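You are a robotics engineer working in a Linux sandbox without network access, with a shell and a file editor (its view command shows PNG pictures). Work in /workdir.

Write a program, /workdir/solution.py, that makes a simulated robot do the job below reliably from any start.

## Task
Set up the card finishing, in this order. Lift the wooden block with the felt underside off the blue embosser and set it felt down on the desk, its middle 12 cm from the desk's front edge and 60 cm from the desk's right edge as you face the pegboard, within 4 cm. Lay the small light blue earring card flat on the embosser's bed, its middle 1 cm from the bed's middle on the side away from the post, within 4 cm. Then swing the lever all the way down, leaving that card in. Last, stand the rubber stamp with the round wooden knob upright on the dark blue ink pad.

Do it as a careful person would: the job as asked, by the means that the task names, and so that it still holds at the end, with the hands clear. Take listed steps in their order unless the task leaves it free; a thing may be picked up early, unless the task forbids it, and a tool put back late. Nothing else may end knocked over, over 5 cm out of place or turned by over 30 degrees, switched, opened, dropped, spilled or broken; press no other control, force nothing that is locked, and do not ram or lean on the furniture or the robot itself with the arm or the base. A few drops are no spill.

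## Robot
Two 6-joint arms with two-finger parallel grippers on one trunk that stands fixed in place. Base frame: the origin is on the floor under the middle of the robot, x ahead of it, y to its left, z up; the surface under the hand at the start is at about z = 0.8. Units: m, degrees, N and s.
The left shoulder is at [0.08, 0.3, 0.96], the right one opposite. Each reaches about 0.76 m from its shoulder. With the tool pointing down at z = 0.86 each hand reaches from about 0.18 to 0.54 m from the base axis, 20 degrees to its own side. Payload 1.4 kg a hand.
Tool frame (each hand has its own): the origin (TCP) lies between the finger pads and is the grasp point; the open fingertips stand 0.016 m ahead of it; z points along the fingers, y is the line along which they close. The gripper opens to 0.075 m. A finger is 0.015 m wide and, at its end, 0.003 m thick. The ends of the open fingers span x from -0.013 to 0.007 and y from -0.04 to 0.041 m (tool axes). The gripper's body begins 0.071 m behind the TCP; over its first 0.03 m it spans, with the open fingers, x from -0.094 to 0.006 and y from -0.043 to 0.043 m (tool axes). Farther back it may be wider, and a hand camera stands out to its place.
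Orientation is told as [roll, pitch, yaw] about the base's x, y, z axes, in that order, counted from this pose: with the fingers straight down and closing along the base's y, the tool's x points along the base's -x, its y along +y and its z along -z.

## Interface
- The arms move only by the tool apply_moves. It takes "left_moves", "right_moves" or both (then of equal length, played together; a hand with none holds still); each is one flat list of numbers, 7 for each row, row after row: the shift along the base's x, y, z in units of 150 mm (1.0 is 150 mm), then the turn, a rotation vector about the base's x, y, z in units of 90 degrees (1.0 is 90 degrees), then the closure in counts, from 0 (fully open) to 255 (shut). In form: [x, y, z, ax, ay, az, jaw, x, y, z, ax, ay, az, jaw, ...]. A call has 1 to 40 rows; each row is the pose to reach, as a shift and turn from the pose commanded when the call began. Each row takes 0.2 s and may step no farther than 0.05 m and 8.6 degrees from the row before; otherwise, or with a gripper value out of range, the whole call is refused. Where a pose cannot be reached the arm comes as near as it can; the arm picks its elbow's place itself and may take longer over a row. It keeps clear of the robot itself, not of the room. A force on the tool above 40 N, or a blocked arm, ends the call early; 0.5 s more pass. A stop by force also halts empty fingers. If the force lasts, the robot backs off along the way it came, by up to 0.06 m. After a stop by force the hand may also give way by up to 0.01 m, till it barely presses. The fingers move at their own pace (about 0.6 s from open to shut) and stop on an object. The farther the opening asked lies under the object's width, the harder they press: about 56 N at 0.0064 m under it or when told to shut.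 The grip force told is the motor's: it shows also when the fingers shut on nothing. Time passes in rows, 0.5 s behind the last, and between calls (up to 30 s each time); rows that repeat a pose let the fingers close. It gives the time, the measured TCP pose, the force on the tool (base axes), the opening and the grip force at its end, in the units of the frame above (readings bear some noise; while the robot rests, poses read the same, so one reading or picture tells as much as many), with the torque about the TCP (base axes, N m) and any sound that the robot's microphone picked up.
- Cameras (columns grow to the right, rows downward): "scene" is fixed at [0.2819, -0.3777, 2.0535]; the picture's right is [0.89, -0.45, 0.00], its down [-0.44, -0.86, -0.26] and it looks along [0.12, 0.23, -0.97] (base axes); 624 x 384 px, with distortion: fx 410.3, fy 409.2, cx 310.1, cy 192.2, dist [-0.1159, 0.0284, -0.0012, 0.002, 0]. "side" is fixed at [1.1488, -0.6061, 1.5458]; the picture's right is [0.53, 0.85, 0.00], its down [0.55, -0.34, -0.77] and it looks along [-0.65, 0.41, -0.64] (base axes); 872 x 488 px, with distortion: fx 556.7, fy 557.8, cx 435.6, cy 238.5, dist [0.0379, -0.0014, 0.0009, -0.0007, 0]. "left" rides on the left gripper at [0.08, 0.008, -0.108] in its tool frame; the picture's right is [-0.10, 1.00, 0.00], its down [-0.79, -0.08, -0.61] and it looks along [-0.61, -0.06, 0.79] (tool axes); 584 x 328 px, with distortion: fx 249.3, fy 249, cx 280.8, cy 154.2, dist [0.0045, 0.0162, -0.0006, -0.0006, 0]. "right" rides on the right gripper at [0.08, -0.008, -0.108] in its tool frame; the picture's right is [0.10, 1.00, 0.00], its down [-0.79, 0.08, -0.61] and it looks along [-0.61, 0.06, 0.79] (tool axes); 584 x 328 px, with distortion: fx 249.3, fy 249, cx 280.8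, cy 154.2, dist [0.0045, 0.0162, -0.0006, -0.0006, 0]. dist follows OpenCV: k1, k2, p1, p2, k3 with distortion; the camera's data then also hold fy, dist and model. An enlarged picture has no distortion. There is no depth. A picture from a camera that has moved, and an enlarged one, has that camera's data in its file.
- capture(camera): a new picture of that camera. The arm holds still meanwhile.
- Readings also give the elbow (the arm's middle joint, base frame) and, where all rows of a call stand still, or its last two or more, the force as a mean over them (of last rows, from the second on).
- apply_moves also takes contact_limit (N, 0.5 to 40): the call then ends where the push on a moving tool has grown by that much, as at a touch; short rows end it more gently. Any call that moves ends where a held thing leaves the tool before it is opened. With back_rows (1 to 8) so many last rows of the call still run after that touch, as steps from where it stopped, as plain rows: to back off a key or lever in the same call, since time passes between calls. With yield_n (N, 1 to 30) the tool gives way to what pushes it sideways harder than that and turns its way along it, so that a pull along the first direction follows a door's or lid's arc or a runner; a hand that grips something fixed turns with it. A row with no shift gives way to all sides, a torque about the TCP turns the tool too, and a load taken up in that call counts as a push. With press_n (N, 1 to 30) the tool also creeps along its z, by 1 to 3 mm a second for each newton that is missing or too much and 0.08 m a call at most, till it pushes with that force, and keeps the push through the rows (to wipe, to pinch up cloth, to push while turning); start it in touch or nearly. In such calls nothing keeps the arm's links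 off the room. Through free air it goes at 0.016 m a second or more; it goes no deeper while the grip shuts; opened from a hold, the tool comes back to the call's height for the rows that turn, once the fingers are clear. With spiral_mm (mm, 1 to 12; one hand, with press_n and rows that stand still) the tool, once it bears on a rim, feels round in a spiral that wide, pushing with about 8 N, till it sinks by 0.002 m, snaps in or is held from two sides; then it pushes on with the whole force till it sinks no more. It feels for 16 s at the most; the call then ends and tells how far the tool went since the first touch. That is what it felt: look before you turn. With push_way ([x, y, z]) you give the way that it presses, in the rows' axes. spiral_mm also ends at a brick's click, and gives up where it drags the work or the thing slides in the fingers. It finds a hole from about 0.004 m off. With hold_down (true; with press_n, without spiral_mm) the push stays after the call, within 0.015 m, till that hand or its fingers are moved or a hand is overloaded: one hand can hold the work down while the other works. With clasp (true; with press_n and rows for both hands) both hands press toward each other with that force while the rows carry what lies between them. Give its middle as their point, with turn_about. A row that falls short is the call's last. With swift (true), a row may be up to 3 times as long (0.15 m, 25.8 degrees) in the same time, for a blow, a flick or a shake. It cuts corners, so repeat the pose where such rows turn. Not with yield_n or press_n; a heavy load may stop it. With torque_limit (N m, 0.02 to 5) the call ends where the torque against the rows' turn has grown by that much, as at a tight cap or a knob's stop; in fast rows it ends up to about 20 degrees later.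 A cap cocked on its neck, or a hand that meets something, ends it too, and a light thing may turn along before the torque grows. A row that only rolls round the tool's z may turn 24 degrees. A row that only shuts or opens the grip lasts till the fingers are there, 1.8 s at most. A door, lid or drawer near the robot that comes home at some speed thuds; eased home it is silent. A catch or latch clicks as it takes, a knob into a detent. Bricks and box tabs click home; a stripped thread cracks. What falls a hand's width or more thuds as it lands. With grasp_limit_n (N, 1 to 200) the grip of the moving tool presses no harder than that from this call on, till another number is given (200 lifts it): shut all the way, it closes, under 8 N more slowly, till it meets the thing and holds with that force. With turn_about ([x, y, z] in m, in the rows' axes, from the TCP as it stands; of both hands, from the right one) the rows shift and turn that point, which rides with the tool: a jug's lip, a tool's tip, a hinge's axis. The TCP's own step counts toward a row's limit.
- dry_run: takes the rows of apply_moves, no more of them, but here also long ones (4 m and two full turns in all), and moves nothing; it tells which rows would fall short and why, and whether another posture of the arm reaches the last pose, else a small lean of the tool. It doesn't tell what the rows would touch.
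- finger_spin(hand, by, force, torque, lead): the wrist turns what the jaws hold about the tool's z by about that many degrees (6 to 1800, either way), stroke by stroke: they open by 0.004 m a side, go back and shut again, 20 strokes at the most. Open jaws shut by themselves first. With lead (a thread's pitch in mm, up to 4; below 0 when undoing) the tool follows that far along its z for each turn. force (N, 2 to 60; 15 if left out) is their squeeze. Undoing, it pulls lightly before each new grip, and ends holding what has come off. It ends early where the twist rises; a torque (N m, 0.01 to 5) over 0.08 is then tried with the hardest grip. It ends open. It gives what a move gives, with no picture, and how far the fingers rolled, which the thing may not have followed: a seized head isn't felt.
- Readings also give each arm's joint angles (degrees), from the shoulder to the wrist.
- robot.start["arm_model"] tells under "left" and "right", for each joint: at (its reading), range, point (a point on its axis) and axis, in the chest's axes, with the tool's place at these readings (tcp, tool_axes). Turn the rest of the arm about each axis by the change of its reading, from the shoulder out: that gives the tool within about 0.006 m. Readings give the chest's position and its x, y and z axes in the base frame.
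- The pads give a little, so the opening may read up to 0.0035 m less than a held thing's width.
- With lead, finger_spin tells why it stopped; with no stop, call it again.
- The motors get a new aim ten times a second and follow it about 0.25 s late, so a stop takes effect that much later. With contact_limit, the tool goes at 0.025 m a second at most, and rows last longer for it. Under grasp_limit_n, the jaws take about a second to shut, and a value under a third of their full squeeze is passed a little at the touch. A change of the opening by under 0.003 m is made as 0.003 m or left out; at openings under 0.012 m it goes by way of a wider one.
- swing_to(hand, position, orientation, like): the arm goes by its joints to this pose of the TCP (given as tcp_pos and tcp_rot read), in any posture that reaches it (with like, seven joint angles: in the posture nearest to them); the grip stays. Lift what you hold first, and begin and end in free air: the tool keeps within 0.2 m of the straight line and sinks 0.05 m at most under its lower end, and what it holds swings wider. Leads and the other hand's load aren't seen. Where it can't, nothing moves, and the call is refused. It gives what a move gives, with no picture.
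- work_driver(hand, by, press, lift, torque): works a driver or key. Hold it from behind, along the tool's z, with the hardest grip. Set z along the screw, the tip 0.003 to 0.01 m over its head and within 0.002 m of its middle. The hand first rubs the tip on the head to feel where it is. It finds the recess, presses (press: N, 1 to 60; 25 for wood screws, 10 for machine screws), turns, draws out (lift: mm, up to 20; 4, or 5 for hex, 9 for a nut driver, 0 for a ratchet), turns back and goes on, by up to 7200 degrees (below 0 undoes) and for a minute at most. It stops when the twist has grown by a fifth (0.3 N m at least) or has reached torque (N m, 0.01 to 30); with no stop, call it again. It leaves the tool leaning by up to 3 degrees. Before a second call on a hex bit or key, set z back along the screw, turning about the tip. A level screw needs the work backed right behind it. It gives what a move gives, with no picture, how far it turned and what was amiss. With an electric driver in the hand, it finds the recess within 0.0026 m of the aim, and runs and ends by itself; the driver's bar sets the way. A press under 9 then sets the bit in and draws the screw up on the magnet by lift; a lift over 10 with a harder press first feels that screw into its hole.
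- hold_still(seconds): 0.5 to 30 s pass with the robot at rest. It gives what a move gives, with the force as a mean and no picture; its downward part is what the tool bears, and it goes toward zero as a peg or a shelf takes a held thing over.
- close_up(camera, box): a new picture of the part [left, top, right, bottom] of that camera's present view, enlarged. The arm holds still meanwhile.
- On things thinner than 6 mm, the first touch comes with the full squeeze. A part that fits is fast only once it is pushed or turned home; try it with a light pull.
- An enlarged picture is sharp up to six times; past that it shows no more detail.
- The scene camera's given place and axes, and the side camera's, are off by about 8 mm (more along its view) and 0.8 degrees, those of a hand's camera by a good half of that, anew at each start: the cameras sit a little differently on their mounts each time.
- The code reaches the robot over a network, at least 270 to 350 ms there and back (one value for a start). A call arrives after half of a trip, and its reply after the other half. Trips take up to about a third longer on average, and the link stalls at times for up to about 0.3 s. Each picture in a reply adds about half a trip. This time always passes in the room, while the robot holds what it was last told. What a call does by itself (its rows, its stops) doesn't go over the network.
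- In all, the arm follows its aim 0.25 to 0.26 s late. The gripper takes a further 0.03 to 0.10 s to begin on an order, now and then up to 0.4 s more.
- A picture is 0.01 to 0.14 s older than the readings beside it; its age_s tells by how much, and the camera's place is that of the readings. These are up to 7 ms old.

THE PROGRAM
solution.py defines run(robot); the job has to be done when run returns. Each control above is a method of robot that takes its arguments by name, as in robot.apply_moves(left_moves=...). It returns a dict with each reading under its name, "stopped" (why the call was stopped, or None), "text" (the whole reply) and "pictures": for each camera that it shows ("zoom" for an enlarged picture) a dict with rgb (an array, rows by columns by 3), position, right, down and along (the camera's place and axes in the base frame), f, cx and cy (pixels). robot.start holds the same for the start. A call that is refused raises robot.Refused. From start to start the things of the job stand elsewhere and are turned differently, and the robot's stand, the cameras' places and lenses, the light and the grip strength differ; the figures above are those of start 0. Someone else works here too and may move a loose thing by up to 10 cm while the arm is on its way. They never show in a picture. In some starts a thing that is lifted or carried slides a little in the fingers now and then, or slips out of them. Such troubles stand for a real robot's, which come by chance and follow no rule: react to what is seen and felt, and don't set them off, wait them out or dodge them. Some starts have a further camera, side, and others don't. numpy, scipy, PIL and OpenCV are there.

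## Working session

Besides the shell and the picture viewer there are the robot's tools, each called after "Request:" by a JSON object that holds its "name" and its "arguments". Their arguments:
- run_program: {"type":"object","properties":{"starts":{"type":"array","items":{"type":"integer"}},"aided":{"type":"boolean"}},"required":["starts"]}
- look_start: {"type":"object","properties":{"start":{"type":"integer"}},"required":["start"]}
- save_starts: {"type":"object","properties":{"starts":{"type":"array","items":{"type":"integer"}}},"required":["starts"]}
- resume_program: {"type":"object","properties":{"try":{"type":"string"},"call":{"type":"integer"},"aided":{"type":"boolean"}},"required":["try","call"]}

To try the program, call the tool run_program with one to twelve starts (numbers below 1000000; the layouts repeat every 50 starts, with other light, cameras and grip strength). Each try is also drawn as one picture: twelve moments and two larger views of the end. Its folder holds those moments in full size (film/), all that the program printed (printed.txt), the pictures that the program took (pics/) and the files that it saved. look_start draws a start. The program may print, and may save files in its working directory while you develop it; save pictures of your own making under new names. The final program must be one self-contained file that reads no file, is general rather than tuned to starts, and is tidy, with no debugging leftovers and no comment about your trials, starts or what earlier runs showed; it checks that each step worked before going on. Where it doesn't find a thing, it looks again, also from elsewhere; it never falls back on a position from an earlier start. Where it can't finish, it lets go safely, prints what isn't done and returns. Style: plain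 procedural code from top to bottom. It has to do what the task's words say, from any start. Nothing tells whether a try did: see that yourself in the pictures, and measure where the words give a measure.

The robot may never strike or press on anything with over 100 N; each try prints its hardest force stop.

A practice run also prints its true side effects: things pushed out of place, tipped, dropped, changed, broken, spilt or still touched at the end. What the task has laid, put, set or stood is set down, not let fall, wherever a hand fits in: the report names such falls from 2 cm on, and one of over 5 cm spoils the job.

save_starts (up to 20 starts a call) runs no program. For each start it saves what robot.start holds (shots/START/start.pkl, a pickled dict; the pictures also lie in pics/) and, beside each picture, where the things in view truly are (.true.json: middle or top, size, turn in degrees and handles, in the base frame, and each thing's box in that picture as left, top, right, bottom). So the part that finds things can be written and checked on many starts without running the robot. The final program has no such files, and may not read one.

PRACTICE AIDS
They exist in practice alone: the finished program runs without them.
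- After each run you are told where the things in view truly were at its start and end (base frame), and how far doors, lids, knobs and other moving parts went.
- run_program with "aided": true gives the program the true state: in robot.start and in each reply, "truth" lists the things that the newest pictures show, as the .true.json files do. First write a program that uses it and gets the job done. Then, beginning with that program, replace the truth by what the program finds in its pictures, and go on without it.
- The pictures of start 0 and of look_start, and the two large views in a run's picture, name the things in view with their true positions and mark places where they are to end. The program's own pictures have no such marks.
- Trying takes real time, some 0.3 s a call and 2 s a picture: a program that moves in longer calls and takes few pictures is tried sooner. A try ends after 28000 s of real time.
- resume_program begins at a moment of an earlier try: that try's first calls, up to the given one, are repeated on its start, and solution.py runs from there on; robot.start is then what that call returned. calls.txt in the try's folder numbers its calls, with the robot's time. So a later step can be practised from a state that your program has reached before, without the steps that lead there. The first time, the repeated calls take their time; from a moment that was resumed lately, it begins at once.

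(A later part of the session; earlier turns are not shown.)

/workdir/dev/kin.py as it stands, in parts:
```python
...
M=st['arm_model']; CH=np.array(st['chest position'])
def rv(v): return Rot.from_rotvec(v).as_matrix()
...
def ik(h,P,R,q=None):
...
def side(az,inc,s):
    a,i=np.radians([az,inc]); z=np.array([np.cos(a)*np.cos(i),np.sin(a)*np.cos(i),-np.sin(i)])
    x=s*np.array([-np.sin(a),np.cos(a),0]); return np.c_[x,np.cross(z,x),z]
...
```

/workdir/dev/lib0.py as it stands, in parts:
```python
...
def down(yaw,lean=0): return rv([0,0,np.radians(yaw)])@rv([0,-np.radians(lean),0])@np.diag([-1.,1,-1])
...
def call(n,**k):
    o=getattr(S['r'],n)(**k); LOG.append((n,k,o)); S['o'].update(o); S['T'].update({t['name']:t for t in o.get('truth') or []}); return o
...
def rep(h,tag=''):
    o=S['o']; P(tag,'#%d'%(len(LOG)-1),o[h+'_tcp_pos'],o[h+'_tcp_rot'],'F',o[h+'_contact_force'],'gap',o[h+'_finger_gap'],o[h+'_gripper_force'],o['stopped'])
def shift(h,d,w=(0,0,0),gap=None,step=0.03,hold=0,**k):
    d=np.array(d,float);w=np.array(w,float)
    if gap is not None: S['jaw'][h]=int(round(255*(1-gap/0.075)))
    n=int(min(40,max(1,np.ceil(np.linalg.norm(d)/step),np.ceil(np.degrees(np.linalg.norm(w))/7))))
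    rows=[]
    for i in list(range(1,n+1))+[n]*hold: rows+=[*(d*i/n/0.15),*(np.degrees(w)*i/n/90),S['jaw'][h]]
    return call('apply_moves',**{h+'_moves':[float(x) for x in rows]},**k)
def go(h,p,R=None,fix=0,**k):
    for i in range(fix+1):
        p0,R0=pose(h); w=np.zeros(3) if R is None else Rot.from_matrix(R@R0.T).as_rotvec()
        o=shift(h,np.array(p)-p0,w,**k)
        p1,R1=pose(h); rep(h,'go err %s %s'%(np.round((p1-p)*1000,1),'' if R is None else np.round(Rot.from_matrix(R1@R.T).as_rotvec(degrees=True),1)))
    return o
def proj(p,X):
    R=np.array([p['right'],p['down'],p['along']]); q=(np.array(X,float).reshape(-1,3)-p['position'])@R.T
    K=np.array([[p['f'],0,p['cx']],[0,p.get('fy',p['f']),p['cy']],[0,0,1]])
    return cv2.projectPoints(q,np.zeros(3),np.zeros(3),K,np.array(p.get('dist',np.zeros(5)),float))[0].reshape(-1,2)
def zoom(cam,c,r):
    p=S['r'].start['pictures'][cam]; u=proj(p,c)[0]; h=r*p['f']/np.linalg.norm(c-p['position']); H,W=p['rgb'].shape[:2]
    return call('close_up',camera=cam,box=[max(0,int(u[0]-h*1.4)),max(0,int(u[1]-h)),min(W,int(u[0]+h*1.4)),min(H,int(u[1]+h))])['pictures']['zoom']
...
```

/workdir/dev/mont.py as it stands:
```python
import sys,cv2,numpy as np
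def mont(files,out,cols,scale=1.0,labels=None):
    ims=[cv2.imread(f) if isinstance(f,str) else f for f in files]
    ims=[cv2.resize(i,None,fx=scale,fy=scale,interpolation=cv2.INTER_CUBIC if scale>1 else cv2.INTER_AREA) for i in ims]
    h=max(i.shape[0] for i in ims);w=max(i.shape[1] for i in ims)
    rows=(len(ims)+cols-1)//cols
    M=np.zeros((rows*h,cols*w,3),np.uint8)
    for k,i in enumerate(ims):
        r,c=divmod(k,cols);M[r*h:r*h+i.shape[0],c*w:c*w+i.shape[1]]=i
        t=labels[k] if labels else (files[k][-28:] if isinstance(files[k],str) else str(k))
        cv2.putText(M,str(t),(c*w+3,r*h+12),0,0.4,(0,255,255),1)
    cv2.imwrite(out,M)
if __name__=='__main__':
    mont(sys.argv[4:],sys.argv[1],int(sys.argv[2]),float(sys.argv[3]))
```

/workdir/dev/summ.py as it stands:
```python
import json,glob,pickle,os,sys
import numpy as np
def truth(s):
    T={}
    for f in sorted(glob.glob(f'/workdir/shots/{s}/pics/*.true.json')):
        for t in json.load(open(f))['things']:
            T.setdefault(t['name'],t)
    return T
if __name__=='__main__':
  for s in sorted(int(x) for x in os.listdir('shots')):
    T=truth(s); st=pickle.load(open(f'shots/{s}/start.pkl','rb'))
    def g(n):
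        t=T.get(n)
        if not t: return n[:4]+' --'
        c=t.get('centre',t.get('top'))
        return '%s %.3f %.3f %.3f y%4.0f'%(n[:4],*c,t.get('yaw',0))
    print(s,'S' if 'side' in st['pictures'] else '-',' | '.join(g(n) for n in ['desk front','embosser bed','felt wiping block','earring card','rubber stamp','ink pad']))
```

```bash
cd /workdir; cat runs/004_start8/log.txt | cut -c1-600; ls runs/004_start8/pics | grep png | tr '\n' ' '; python3 dev/mont.py dev/m1.png 2 0.9 runs/004_start8/pics/*zoom*.png
```

```text
go err [-1.  -0.5 -1.6] [-0.2  0.3  0.3] #1 [0.399, -0.3005, 0.9984] [-0.2, 0.3, 0.3] F [-6.4, 1.4, -3.6] gap 0.075 0.0 None
go err [ 0.2 -0.1  1. ] [ 0.  -0.1  0.2] #2 [0.4002, -0.3001, 1.001] [0.0, -0.1, 0.2] F [1.4, 0.7, 0.2] gap 0.075 0.0 None
clock: 2.5
left_tcp_pos: [0.3995, 0.2996, 0.8856]
left_tcp_rot: [-0.4, -0.6, -0.2]
left_contact_force: [0.3, 0.7, 0.2]
left_moment: [0.0, 0.0, -0.01]
left_finger_gap: 0.075
left_gripper_force: 0.1
left_joint angles: [-0.1, 26.6, 0.0, 93.2, 59.5, 89.6, -0.3]
left_elbow: [0.1979, 0.3, 1.1961]
right_tcp_pos: [0.4002, -0.3001, 1.001]
right_tcp_rot: [0.0, -0.1, 0.2]
right_contact_force: [1.4, 0.7, 0.2]
right_moment: [-0.04, -0.02, 0.06]
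right_finger_gap: 0.075
right_gripper_force: 0.0
right_joint angles: [0.0, 25.8, 0.0, 68.0, 86.1, 90.0, -0.2]
right_elbow: [0.195, -0.3, 1.1979]
right joints allow a turn about the tool's z of: [120.0, -120.0]
chest position: [0.0001, 0.0, 0.9599]
chest axes: [[1.0, 0.0, 0.0], [0.0, 1.0, 0.0], [0.0, 0.0, 1.0]]
dict_keys(['stopped', 'text', 'clock', 'left_tcp_pos', 'left_tcp_rot', 'left_contact_force', 'left_moment', 'left_finger_gap', 'left_gripper_force', 'left_joint angles', 'left_elbow', 'right_tcp_pos', 'right_tcp_rot', 'right_contact_force', 'right_moment', 'right_finger_gap', 'right_gripper_force', 'right_joint angles', 'right_elbow', "right joints allow a turn about the tool's z of", 'chest position', 'chest axes', 'truth', 'pictures']) dict_keys([])
go err [ 1.8 -0.4 -4.1] [ 0.4  0.7 -0.1] #3 [0.5518, -0.2504, 1.0459] [0.8, -59.3, -0.8] F [6.1, -0.3, 2.0] gap 0.075 0.1 None
go err [-17.9 -51.2  -1.6] [-64.6   0.1   7.3] #4 [0.5821, -0.1512, 1.0784] [93.0, 25.6, -69.4] F [-0.2, -0.2, 2.5] gap 0.075 0.0 None
go err [-18.3 -51.   -2.7] [-64.6  -0.    7.2] #8 [0.5817, -0.151, 1.0773] [93.2, 25.6, -69.3] F [0.0, -0.5, 1.5] gap 0.0 40.2 None
go err [-1.  -0.3 -3.9] [1.8 0.8 0.3] #12 [0.599, -0.1003, 1.0761] [104.2, 1.8, -89.7] F [-2.0, -1.0, 1.0] gap 0.075 0.0 None
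go err [-0.6 -0.7 -0.6] [-0.2 -0.1 -0.1] #16 [0.5994, -0.1007, 1.0794] [105.1, -0.2, -90.1] F [-2.9, -2.3, 1.3] gap 0.0 36.7 None
{'stopped': None, 'text': 'right hand would fall short: row 1 (row 1: joint 4 at its end (1 is at the shoulder); short by 0.382 m and 0.0 degrees; no clear posture reaches the last pose from here)', 'right hand would fall short': 'row 1 (row 1: joint 4 at its end (1 is at the shoulder); short by 0.382 m and 0.0 degrees; no clear posture reaches the last pose from here)', 'truth': [{'name': 'felt wiping block', 'centre': [0.545, -0.095, 0.829], 'size': [0.07, 0.04, 0.034], 'yaw': -90.0, 'tilt': 0, 'foot_top_z': [0.812, 0.846]}, {'name': 'desk front', 'top': [0.48, -0.1, 0.8], 'size': [1.16, 0.2
000_left.png 000_right.png 000_scene.png 000_side.png 006_zoom.png 007_zoom.png 009_right.png 011_zoom.png 012_zoom.png 013_right.png 016_zoom.png 017_zoom.png 018_right.png 020_zoom.png 021_zoom.png 022_right.png 
```

View /workdir/dev/m1.png

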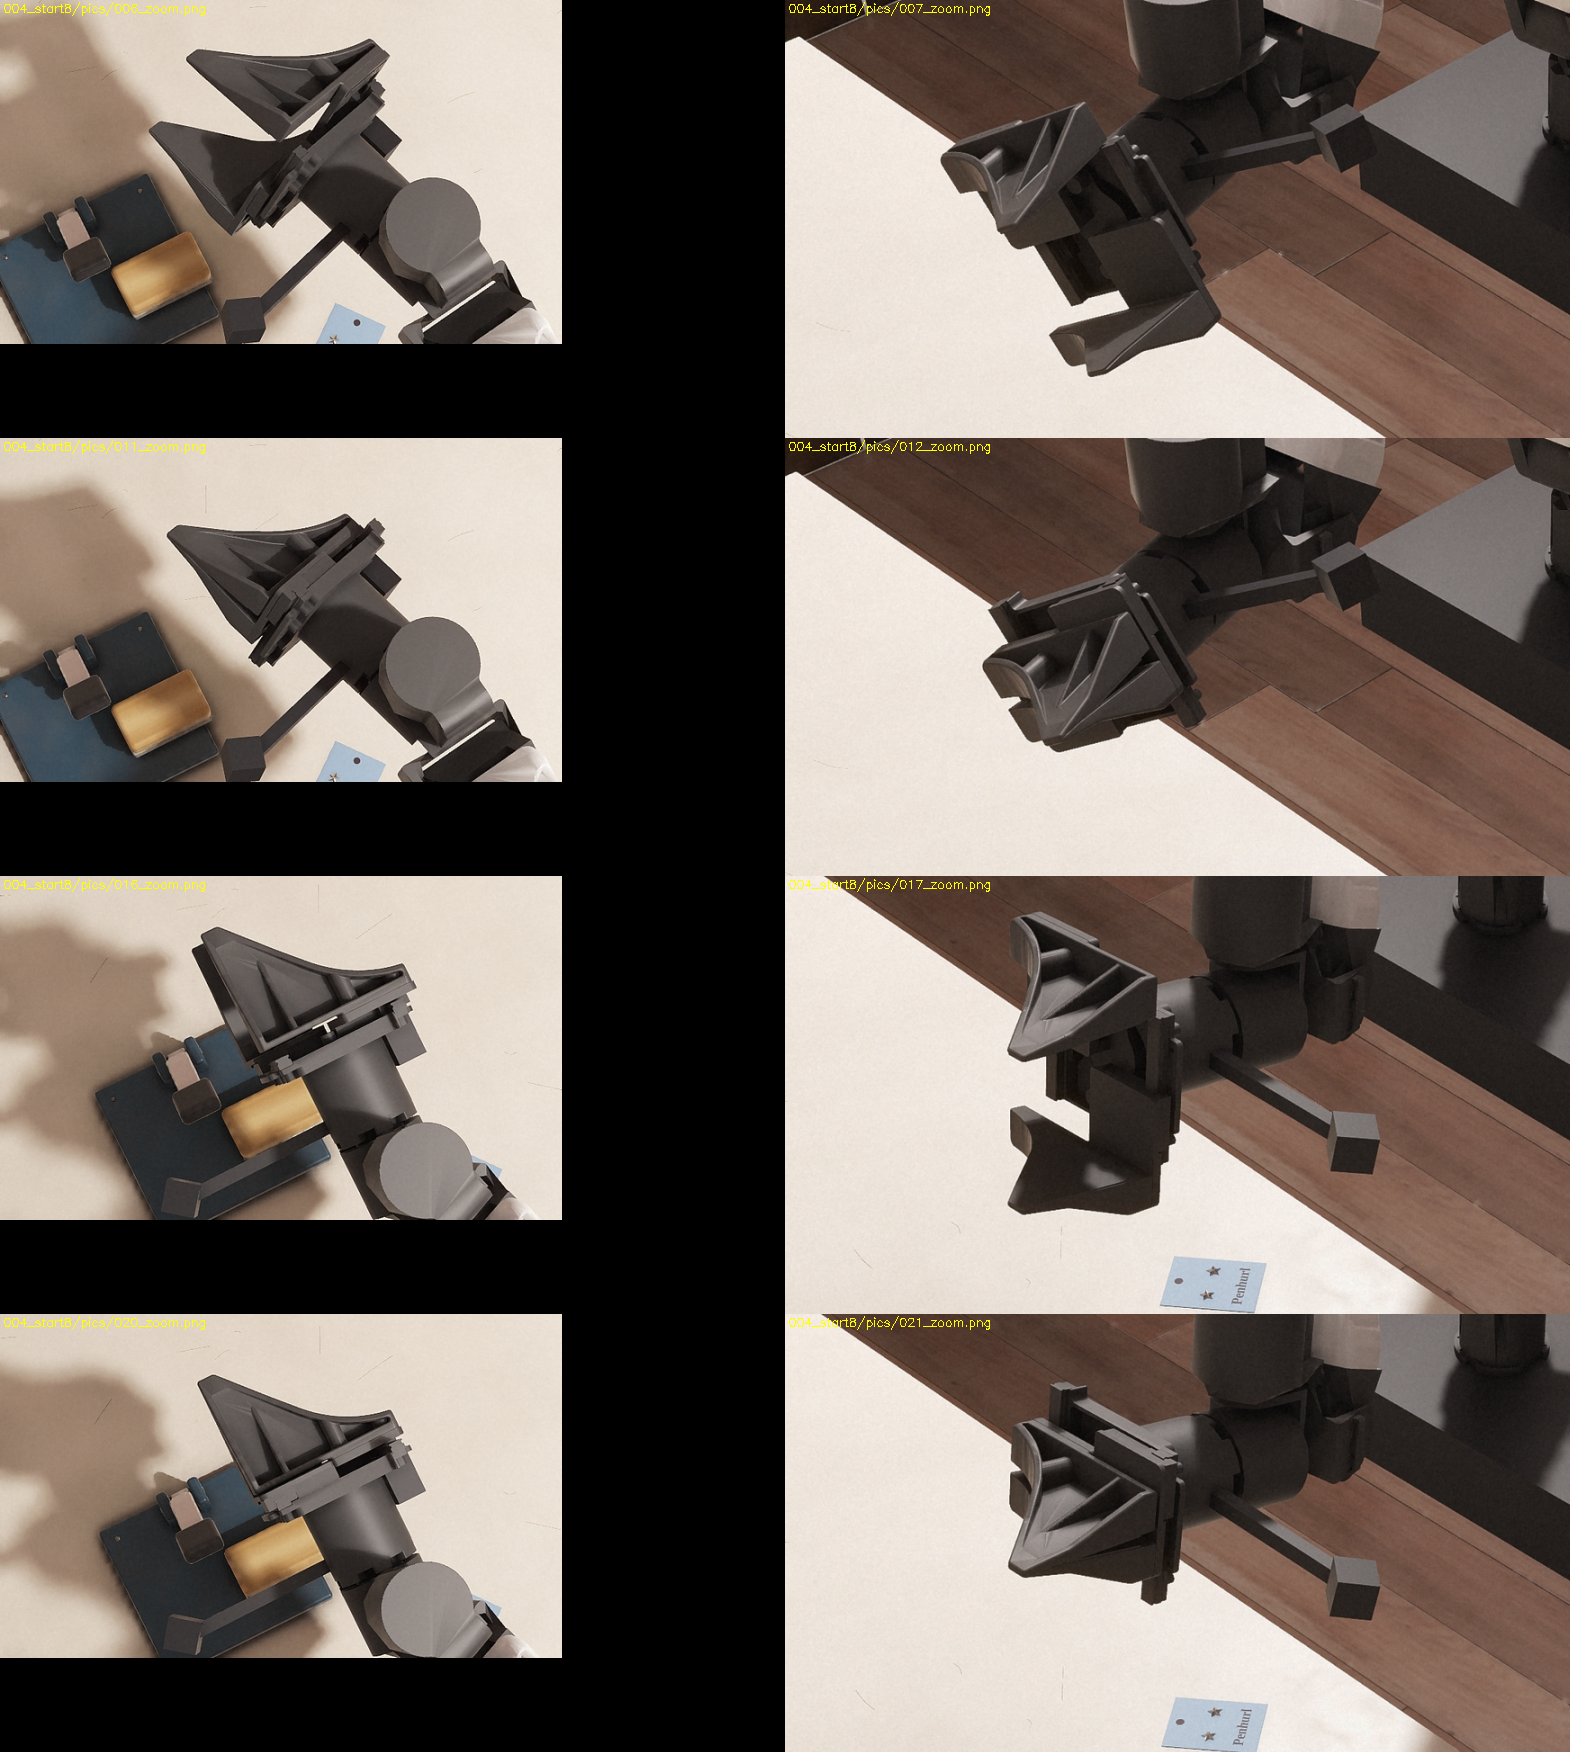

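```bash
cd /workdir; cat > dev/ov.py <<'E'
import sys; sys.path.insert(0,'/workdir/dev')
from lib0 import *
from summ import truth
from mont import mont
import itertools
def box(im,p,lo,hi,col=(0,255,0),sc=1):
    V=np.array(list(itertools.product(*zip(lo,hi))))
    for i in range(8):
        for j in range(i):
            if (V[i]!=V[j]).sum()==1:
                u=(proj(p,np.linspace(V[i],V[j],10))+.5)*sc-.5; cv2.polylines(im,[(u*8).astype(np.int32)],False,col,1,cv2.LINE_AA,3)
if __name__=='__main__':
    ims=[]
    for s in (10,20,22,24):
        st=pickle.load(open(f'shots/{s}/start.pkl','rb'));p=st['pictures']['side'];im=(255*(p['rgb'][...,::-1]/255.)**.6).astype(np.uint8).copy()
        d=truth(s)['desk front']['top']
        box(im,p,(-0.10,-0.38,0.83),(0.13,0.38,0.893)); box(im,p,(d[0]-.14,d[1]-.8,0.77),(d[0]+.5,d[1]+.8,.8),(0,0,255))
        ims.append(im)
    mont(ims,'dev/m1.png',2)
E
python3 dev/ov.py
```

```text
(no output)
```

View /workdir/dev/m1.png

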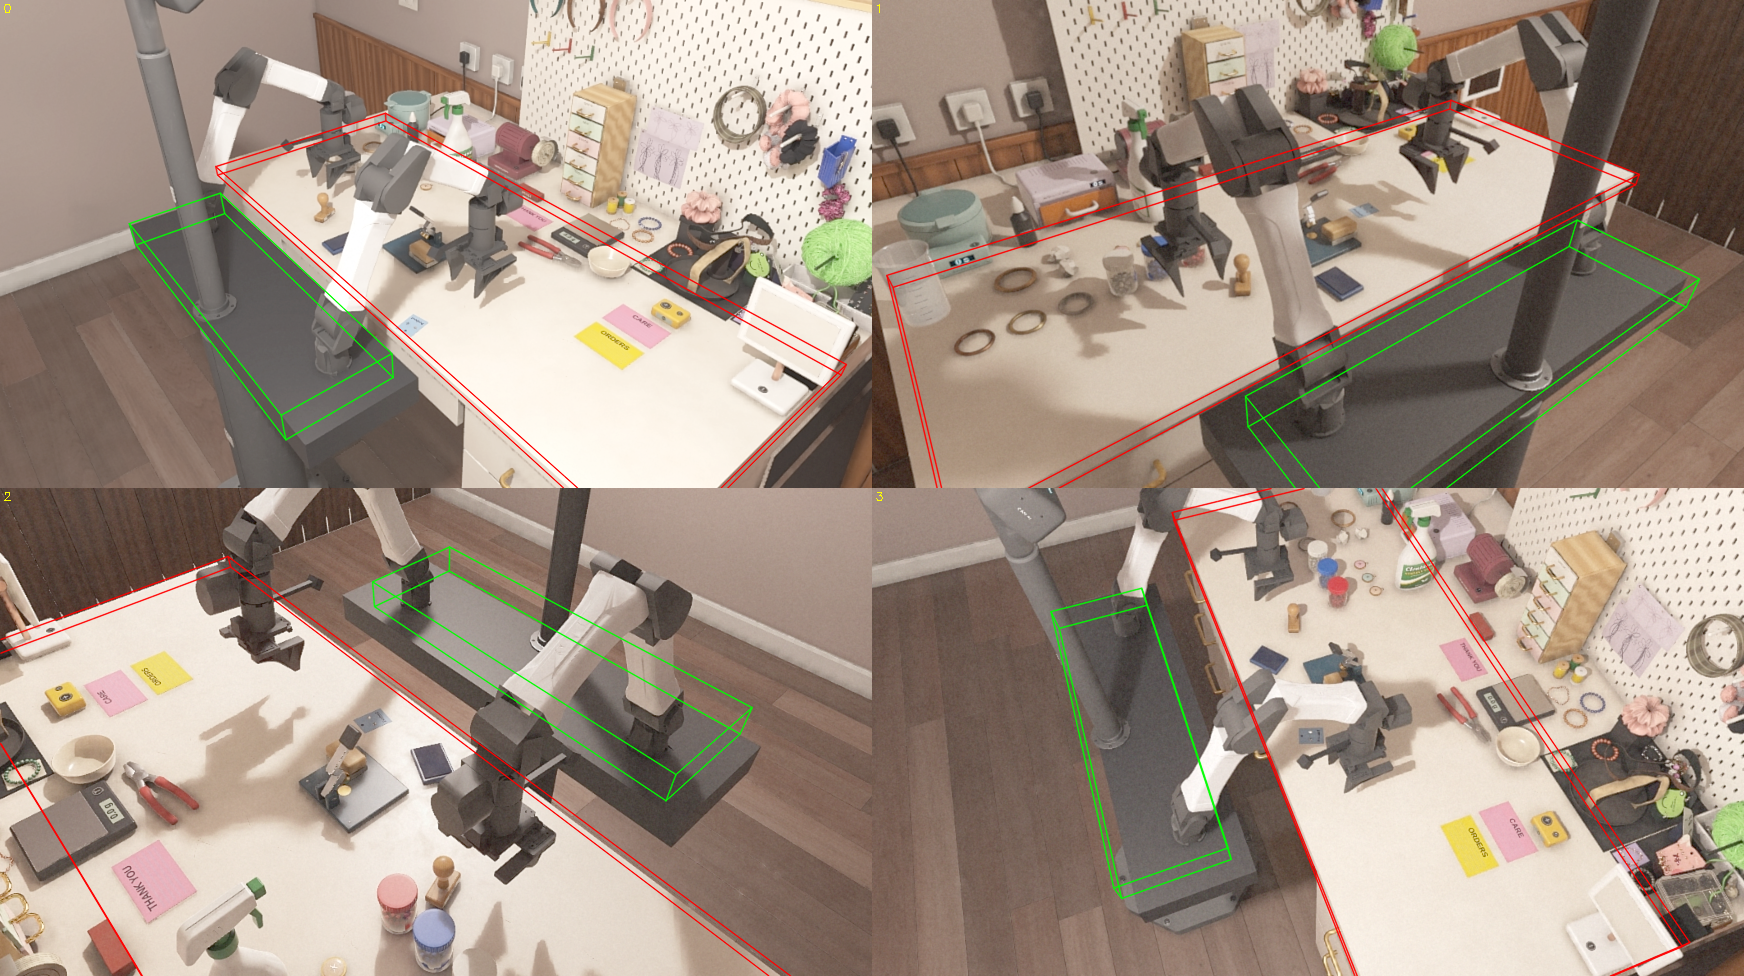

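```bash
cd /workdir; cat > dev/search.py <<'E'
from kin import *
import itertools
def pts(g,h):
    P=[]
    for z,xm in [(0.016,-.008),(0,-.017),(-.015,-.03),(-.033,-.044),(-.047,-.065),(-.06,-.095),(-.075,-.095)]:
        t=0.003+(0.016-z)*.38
        for x in np.linspace(xm,.007,4):
            for y in (g/2,g/2+t): P+=[(x,y,z),(x,-y,z)]
    P+=list(itertools.product(np.linspace(-.094,.006,5),np.linspace(-.05,.05,5),(-.071,-.1)))
    for z in np.arange(-.1,-.2,-.02):
        for a in np.arange(0,6.28,.5): P.append((-.044+.033*np.cos(a),.033*np.sin(a),z))
    P+=list(itertools.product((.03,.07,.105),(-.02,.02),(-.1,-.135)))
    return np.array(P)
def sd(X,lo,hi):
    d=np.maximum(np.array(lo)-X,X-np.array(hi)); return (np.linalg.norm(np.maximum(d,0),axis=1)+np.minimum(d.max(1),0)).min()
if __name__=='__main__':
  for edge in (0.24,0.34):
    for h,ys in (('right',(0.0,-.1,-.2,-.45,-.5,-.55,-.6,-.65,-.7)),('left',(-.1,-.15,-.2,-.25))):
      for y in ys:
        res=[]
        for s in (1,-1):
          for az in range(-90,91,10):
            for inc in (0,10,20,30,40):
              for ro in (0,10,20):
                R=side(az,inc,s); R=R@rv([0,0,np.radians(ro)*(1 if az<0 else -1)])
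                P=np.array([edge-.016,y,.803]); X=pts(.03,h)@R.T+P
                cd=sd(X[X[:,2]>0],(edge,-2,0),(2,2,.8)); cp=sd(X,(-.1,-.42,.81),(.13,.42,.878))
                if cd<0 or cp<0.008: continue
                q0=np.array(M[h]['at']);q0[4]=0;q0[6]=s*80*(1 if h=='right' else -1); q0[0]=np.degrees(np.arctan2(y-(-.3 if h=='right' else .3),.15))*(1 if h=='right' else -1)
                res.append((np.degrees(np.arccos(abs(R[2,1]))),az,inc,ro,s,cd,cp,q0,P,R))
        res.sort(key=lambda r:r[0]); out=[]
        for r in res:
            q,e,mg=ik(h,r[8],r[9],r[7])
            if e<1e-3 and mg>5: out.append('[az%d inc%d ro%d s%d cd%.0f cp%.0f mg%.0f]'%(*r[1:5],r[5]*1e3,r[6]*1e3,mg))
            if len(out)>=4: break
        print(edge,h,y,*out,flush=True)
E
cd dev; time timeout 550 python3 search.py
```

```text
0.24 right 0.0
0.24 right -0.1
0.24 right -0.2
0.24 right -0.45 [az40 inc10 ro0 s1 cd1 cp11 mg6] [az40 inc20 ro10 s1 cd1 cp8 mg22] [az50 inc30 ro10 s1 cd1 cp27 mg25] [az50 inc30 ro20 s1 cd1 cp35 mg25]
0.24 right -0.5 [az20 inc10 ro0 s1 cd1 cp14 mg16] [az20 inc20 ro0 s1 cd4 cp11 mg22] [az30 inc20 ro0 s1 cd3 cp33 mg23] [az40 inc20 ro0 s1 cd3 cp56 mg11]
0.24 right -0.55 [az20 inc10 ro0 s1 cd1 cp64 mg8] [az0 inc10 ro0 s1 cd3 cp25 mg8] [az10 inc10 ro0 s1 cd2 cp43 mg11] [az0 inc10 ro10 s1 cd3 cp23 mg8]
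0.24 right -0.6 [az-20 inc10 ro0 s1 cd1 cp35 mg10] [az0 inc10 ro0 s1 cd3 cp75 mg8] [az-10 inc10 ro0 s1 cd2 cp53 mg12] [az10 inc10 ro0 s1 cd2 cp93 mg11]
0.24 right -0.65 [az-20 inc10 ro0 s1 cd1 cp85 mg20] [az0 inc10 ro0 s1 cd3 cp125 mg8] [az-10 inc10 ro0 s1 cd2 cp103 mg12] [az10 inc10 ro0 s1 cd2 cp143 mg9]
0.24 right -0.7 [az-30 inc10 ro0 s1 cd1 cp124 mg14] [az-20 inc10 ro0 s1 cd1 cp135 mg20] [az-20 inc10 ro0 s-1 cd1 cp147 mg7] [az0 inc10 ro0 s1 cd3 cp175 mg8]
0.24 left -0.1
0.24 left -0.15
0.24 left -0.2
0.24 left -0.25
0.34 right 0.0 [az-20 inc10 ro0 s-1 cd1 cp30 mg8] [az0 inc10 ro0 s-1 cd3 cp12 mg17] [az-10 inc10 ro0 s-1 cd2 cp19 mg10] [az0 inc10 ro10 s1 cd3 cp12 mg6]
0.34 right -0.1 [az-30 inc10 ro0 s-1 cd1 cp24 mg10] [az-20 inc10 ro0 s-1 cd1 cp30 mg8] [az-10 inc10 ro0 s-1 cd2 cp19 mg14] [az-10 inc10 ro10 s-1 cd1 cp20 mg14]
0.34 right -0.2 [az-30 inc10 ro0 s-1 cd1 cp24 mg9] [az-20 inc10 ro0 s-1 cd1 cp30 mg12] [az-40 inc10 ro0 s-1 cd1 cp22 mg9] [az-30 inc20 ro0 s-1 cd3 cp26 mg19]
0.34 right -0.45 [az20 inc10 ro0 s1 cd1 cp30 mg10] [az30 inc10 ro0 s1 cd1 cp25 mg8] [az10 inc10 ro0 s1 cd2 cp42 mg5] [az40 inc10 ro0 s1 cd1 cp43 mg12]
0.34 right -0.5 [az20 inc10 ro0 s1 cd1 cp41 mg8] [az30 inc10 ro0 s1 cd1 cp61 mg10] [az10 inc10 ro0 s1 cd2 cp42 mg14] [az10 inc10 ro10 s1 cd1 cp45 mg14]
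0.34 right -0.55 [az20 inc10 ro0 s1 cd1 cp84 mg8] [az30 inc10 ro0 s1 cd1 cp105 mg11] [az0 inc10 ro0 s1 cd3 cp63 mg16] [az10 inc10 ro0 s1 cd2 cp65 mg11]
0.34 right -0.6 [az20 inc10 ro0 s1 cd1 cp131 mg8] [az0 inc10 ro0 s1 cd3 cp95 mg17] [az-10 inc10 ro0 s1 cd2 cp94 mg11] [az10 inc10 ro0 s1 cd2 cp109 mg10]
0.34 right -0.65 [az-20 inc10 ro0 s1 cd1 cp132 mg9] [az20 inc10 ro0 s1 cd1 cp178 mg9] [az0 inc10 ro0 s1 cd3 cp138 mg15] [az-10 inc10 ro0 s1 cd2 cp129 mg23]
0.34 right -0.7 [az0 inc0 ro0 s1 cd0 cp185 mg9] [az-30 inc10 ro0 s1 cd1 cp176 mg10] [az-20 inc10 ro0 s1 cd1 cp169 mg20] [az0 inc0 ro10 s1 cd0 cp183 mg10]
0.34 left -0.1 [az0 inc0 ro0 s1 cd0 cp14 mg9] [az0 inc0 ro10 s1 cd0 cp14 mg10] [az0 inc10 ro0 s1 cd3 cp12 mg14] [az10 inc10 ro0 s1 cd2 cp19 mg8]
0.34 left -0.15 [az0 inc0 ro0 s1 cd0 cp14 mg9] [az-50 inc10 ro0 s1 cd1 cp21 mg7] [az0 inc0 ro10 s1 cd0 cp14 mg9] [az-30 inc10 ro0 s-1 cd1 cp24 mg6]
0.34 left -0.2 [az0 inc0 ro0 s1 cd0 cp14 mg8] [az0 inc0 ro0 s-1 cd0 cp14 mg10] [az-60 inc10 ro0 s1 cd1 cp39 mg13] [az-50 inc10 ro0 s1 cd1 cp21 mg17]
0.34 left -0.25 [az0 inc0 ro0 s-1 cd0 cp14 mg9] [az-60 inc10 ro0 s1 cd1 cp39 mg23] [az-50 inc10 ro0 s1 cd1 cp21 mg27] [az-30 inc10 ro0 s-1 cd1 cp24 mg19]
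real	0m13.120s
user	0m13.120s
sys	0m0.083s
```

```bash
cd /workdir; cat > dev/t1.py <<'E'
def card():
    call('capture',camera='scene'); t=S['T']['earring card']; P('   card',t['centre'],t['yaw'],t['tilt']); return np.array(t['centre'])
def main(robot):
    h='right'; T=S['T']; c=np.array(T['earring card']['centre']); edge=T['desk front']['top'][0]-.14
    go(h,c+[0,0,.08],down(0),fix=1); call('capture',camera=h)
    go(h,c+[0,0,.04],down(0),fix=1); call('capture',camera=h)
    shift(h,[0,0,0],gap=0.0); call('capture',camera=h); c=card()
    for i in range(12):
        shift(h,[0,0,-.003]); rep(h,'step%d'%i)
    zoom('side',c,.06); call('capture',camera=h)
    for i in range(3):
        shift(h,[0,0,.003]); rep(h,'up%d'%i)
    o=shift(h,[0,0,0],hold=5,press_n=4); rep(h,'press'); P(o['text'][:200])
    card()
    for d in ([-.03,0,0],[0,-.1,0],[0,-.1,0],[0,-.15,0]):
        o=shift(h,d,step=.01,press_n=4); rep(h,'slide'); card(); call('capture',camera=h)
    o=shift(h,[0,0,0],[0,0,.5],press_n=4); rep(h,'turn'); c=card()
    zoom('side',c,.06)
    shift(h,[0,0,.03]); rep(h,'up'); card()
    shift(h,[0,0,-.04],step=.004,contact_limit=3); rep(h,'touch3')
    shift(h,[0,0,.03]); rep(h,'up')
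    shift(h,[0,0,-.04],step=.004,contact_limit=8); rep(h,'touch8')
    shift(h,[0,0,.03]); rep(h,'up')
    o=shift(h,[0,0,0],hold=14,press_n=3); rep(h,'press3')
    shift(h,[0,0,.03]); rep(h,'up');card()
E
cat dev/lib0.py dev/t1.py > solution.py
```

```text
(no output)
```

Request:
{"name": "run_program", "arguments": {"starts": [0], "aided": true}}

```text
start 0: the program ran to its end; ended at 58 s after 52 calls; force stops 0; side effects: none; picture: runs/005_start0/film.png
truly, at the start (base frame, m): felt wiping block middle [0.545, -0.045, 0.829], turned -90.0 degrees; desk front top [0.48, -0.05, 0.8], turned -90.0 degrees; earring card middle [0.431, -0.15, 0.8], turned -35.0 degrees; embosser bed top [0.56, 0.0, 0.812], turned -90.0 degrees; embosser lever middle [0.584, 0.0, 0.88], turned to -0.0 degrees (shut 0.0, open 45.0); rubber stamp middle [0.478, 0.204, 0.839], turned 108.0 degrees; ink pad middle [0.38, 0.093, 0.807], turned 147.0 degrees; blue jar lid middle [0.665, 0.315, 0.867], turned -90.0 degrees; blue bead jar middle [0.665, 0.315, 0.835], turned -90.0 degrees; red jar lid middle [0.665, 0.24, 0.867], turned -90.0 degrees; red bead jar middle [0.665, 0.24, 0.835], turned -90.0 degrees; white jar lid middle [0.665, 0.39, 0.867], turned -90.0 degrees; white bead jar middle [0.665, 0.39, 0.835], turned -90.0 degrees; bangle middle [0.67, 0.48, 0.803], turned -90.0 degrees; card embosser middle [0.565, 0.0, 0.821], turned -90.0 degrees; wide shallow drawer middle [0.543, -0.039, 0.698], slid to 0.0 (shut 0.0, open 0.36)
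truly, at the end (base frame, m): felt wiping block middle [0.545, -0.045, 0.829], turned -90.0 degrees; desk front top [0.48, -0.05, 0.8], turned -90.0 degrees; earring card middle [0.4, -0.474, 0.8], turned -36.0 degrees; embosser bed top [0.56, 0.0, 0.812], turned -90.0 degrees; embosser lever middle [0.584, 0.0, 0.88], turned to -0.0 degrees (shut 0.0, open 45.0); rubber stamp middle [0.478, 0.204, 0.839], turned 108.0 degrees; ink pad middle [0.38, 0.093, 0.807], turned 147.0 degrees; right top drawer middle [0.54, -0.625, 0.672], slid to 0.0 (shut 0.0, open 0.36); blue jar lid middle [0.665, 0.315, 0.867], turned -90.0 degrees; index card middle [0.665, -0.52, 0.801], turned -90.0 degrees; blue bead jar middle [0.665, 0.315, 0.835], turned -90.0 degrees; red jar lid middle [0.665, 0.24, 0.867], turned -90.0 degrees; red bead jar middle [0.665, 0.24, 0.835], turned -90.0 degrees; white jar lid middle [0.665, 0.39, 0.867], turned -90.0 degrees; white bead jar middle [0.665, 0.39, 0.835], turned -90.0 degrees; bangle middle [0.67, 0.48, 0.803], turned -90.0 degrees
truly, parts that move: embosser lever turns from 0 (shut) to 45 (open) degrees: -0 at the start, -0 to -0 on the way, -0 at the end; wide shallow drawer slides from 0 (shut) to 360 (open) mm: 0 at the start, 0 to 0 on the way, 0 at the end; right top drawer slides from 0 (shut) to 360 (open) mm: 0 at the start, 0 to 0 on the way, 0 at the end
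```

```bash
cd /workdir; d=$(ls -d runs/* | tail -1); cat $d/log.txt | cut -c1-300; python3 dev/mont.py dev/m1.png 3 0.8 $d/pics/*_right.png 
```

```text
go err [-0.3 -1.4  2.6] [ 0.3 -0.5  0.3] #1 [0.4307, -0.1514, 0.8826] [0.3, -0.5, 0.3] F [-7.4, -3.2, -1.8] gap 0.0749 0.0 None
go err [ 0.3  0.3 -0.1] [-0.1  0.   0. ] #2 [0.4313, -0.1497, 0.8799] [-0.1, 0.0, 0.0] F [-9.2, -3.2, -0.7] gap 0.0749 0.0 None
go err [2.6 1.5 2.9] [ 0.  -0.2  0. ] #4 [0.4336, -0.1485, 0.8429] [0.0, -0.2, 0.0] F [1.2, 0.3, 1.1] gap 0.0749 0.1 None
go err [-1.7 -0.5 -2.8] [-0.2  0.4  0. ] #5 [0.4293, -0.1505, 0.8372] [-0.2, 0.4, 0.0] F [1.7, 1.7, 0.6] gap 0.0749 0.1 None
   card [0.431, -0.15, 0.8] -35.0 0
step0 #10 [0.4311, -0.1502, 0.8363] [0.1, 0.0, -0.1] F [3.0, 0.9, 1.7] gap 0.0 39.1 None
step1 #11 [0.4315, -0.1499, 0.8344] [0.2, -0.1, -0.1] F [1.6, 1.1, 1.3] gap 0.0 39.2 None
step2 #12 [0.4306, -0.1502, 0.8319] [0.2, -0.1, -0.1] F [0.6, -0.2, 1.8] gap 0.0 39.2 None
step3 #13 [0.4312, -0.1499, 0.8286] [0.2, -0.1, -0.1] F [-0.2, -0.5, 1.6] gap 0.0 39.9 None
step4 #14 [0.4311, -0.1496, 0.8249] [0.2, -0.1, -0.1] F [-0.1, 0.3, 1.5] gap 0.0 38.6 None
step5 #15 [0.4302, -0.15, 0.8222] [0.1, 0.0, -0.1] F [-5.1, -2.0, 1.4] gap 0.0 38.8 None
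step6 #16 [0.4306, -0.1495, 0.8206] [0.2, -0.2, 0.0] F [-0.7, 0.4, 1.1] gap 0.0 38.7 None
step7 #17 [0.431, -0.1498, 0.8168] [0.2, 0.0, -0.1] F [-0.7, -0.1, 1.4] gap 0.0 39.3 None
step8 #18 [0.4314, -0.15, 0.8162] [0.2, -0.1, -0.1] F [4.9, 1.4, 2.8] gap 0.0 38.6 None
step9 #19 [0.4311, -0.1495, 0.8159] [0.2, -0.1, -0.1] F [2.2, 0.6, 4.5] gap 0.0 38.8 None
step10 #20 [0.4311, -0.1495, 0.8158] [0.2, -0.1, -0.1] F [2.6, 1.5, 6.3] gap 0.0 39.0 None
step11 #21 [0.4311, -0.1495, 0.8157] [0.2, -0.1, -0.1] F [3.1, 1.0, 6.9] gap 0.0 39.3 None
up0 #24 [0.4312, -0.1495, 0.816] [0.2, -0.1, -0.1] F [0.5, 0.3, 5.8] gap 0.0 38.4 None
up1 #25 [0.4312, -0.1496, 0.816] [0.2, -0.1, -0.1] F [0.9, -0.6, 4.0] gap 0.0 39.2 None
up2 #26 [0.4312, -0.1496, 0.816] [0.2, -0.1, -0.1] F [2.3, 0.8, 3.6] gap 0.0 38.8 None
press #27 [0.4312, -0.1496, 0.8159] [0.2, -0.1, -0.1] F [2.1, 0.0, 6.4] gap 0.0 38.8 None
clock: 26.7
left_tcp_pos: [0.3966, 0.2977, 0.8849]
left_tcp_rot: [-0.3, 0.0, -0.5]
left_contact_force: [1.4, 0.1, -0.4]
left_mean force: [0.16, -0.07, -0.14]
left_moment: [0.0, 0.0, -0.01]
left_finger
   card [0.431, -0.15, 0.8] -36.0 0
slide #29 [0.4257, -0.1483, 0.815] [1.5, -5.2, -0.4] F [6.7, -0.9, 6.7] gap 0.0 39.0 None
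   card [0.429, -0.149, 0.8] -36.0 0
slide #32 [0.4148, -0.2287, 0.8153] [4.6, -2.9, -0.9] F [2.2, 3.2, 6.4] gap 0.0 39.0 None
   card [0.416, -0.222, 0.8] -36.0 0
slide #35 [0.4077, -0.3352, 0.8162] [3.0, -1.8, -0.8] F [-3.9, 3.8, 5.6] gap 0.0 38.8 None
   card [0.409, -0.324, 0.8] -37.0 0
slide #38 [0.401, -0.4884, 0.8181] [1.5, 0.0, -0.7] F [-5.0, 6.3, 5.2] gap 0.0 39.2 None
   card [0.401, -0.47, 0.8] -37.0 0
turn #41 [0.3988, -0.4899, 0.8178] [1.4, -0.2, 27.5] F [5.6, -0.3, 7.7] gap 0.0 39.2 None
   card [0.4, -0.473, 0.8] -36.0 0
up #44 [0.3944, -0.4923, 0.8222] [1.5, 1.3, 27.8] F [0.2, 1.5, -2.7] gap 0.0 38.4 None
   card [0.4, -0.474, 0.8] -36.0 0
touch3 #46 [0.3986, -0.497, 0.8206] [0.4, 0.4, 27.9] F [-0.9, 0.6, 0.5] gap 0.0 38.6 stopped in row 4 (right hand): the force on the tool changed by as much as was asked; the commanded pose now lies on the row's line, as far along as the tool got
up #47 [0.3965, -0.4969, 0.8408] [1.1, 1.3, 28.1] F [-4.1, 2.9, -1.7] gap 0.0 39.0 None
touch8 #48 [0.4016, -0.5005, 0.8179] [-0.3, 0.2, 28.2] F [-0.2, 1.0, 2.6] gap 0.0 39.2 None
up #49 [0.3954, -0.4977, 0.8321] [1.4, 1.5, 28.2] F [-2.3, 0.0, -3.1] gap 0.0 38.5 None
press3 #50 [0.4019, -0.5013, 0.8176] [-0.4, 0.3, 28.2] F [2.7, 0.1, 4.8] gap 0.0 38.8 None
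up #51 [0.3949, -0.4976, 0.8271] [1.6, 1.7, 28.2] F [0.0, 0.3, -3.4] gap 0.0 39.1 None
   card [0.4, -0.474, 0.8] -36.0 0
```

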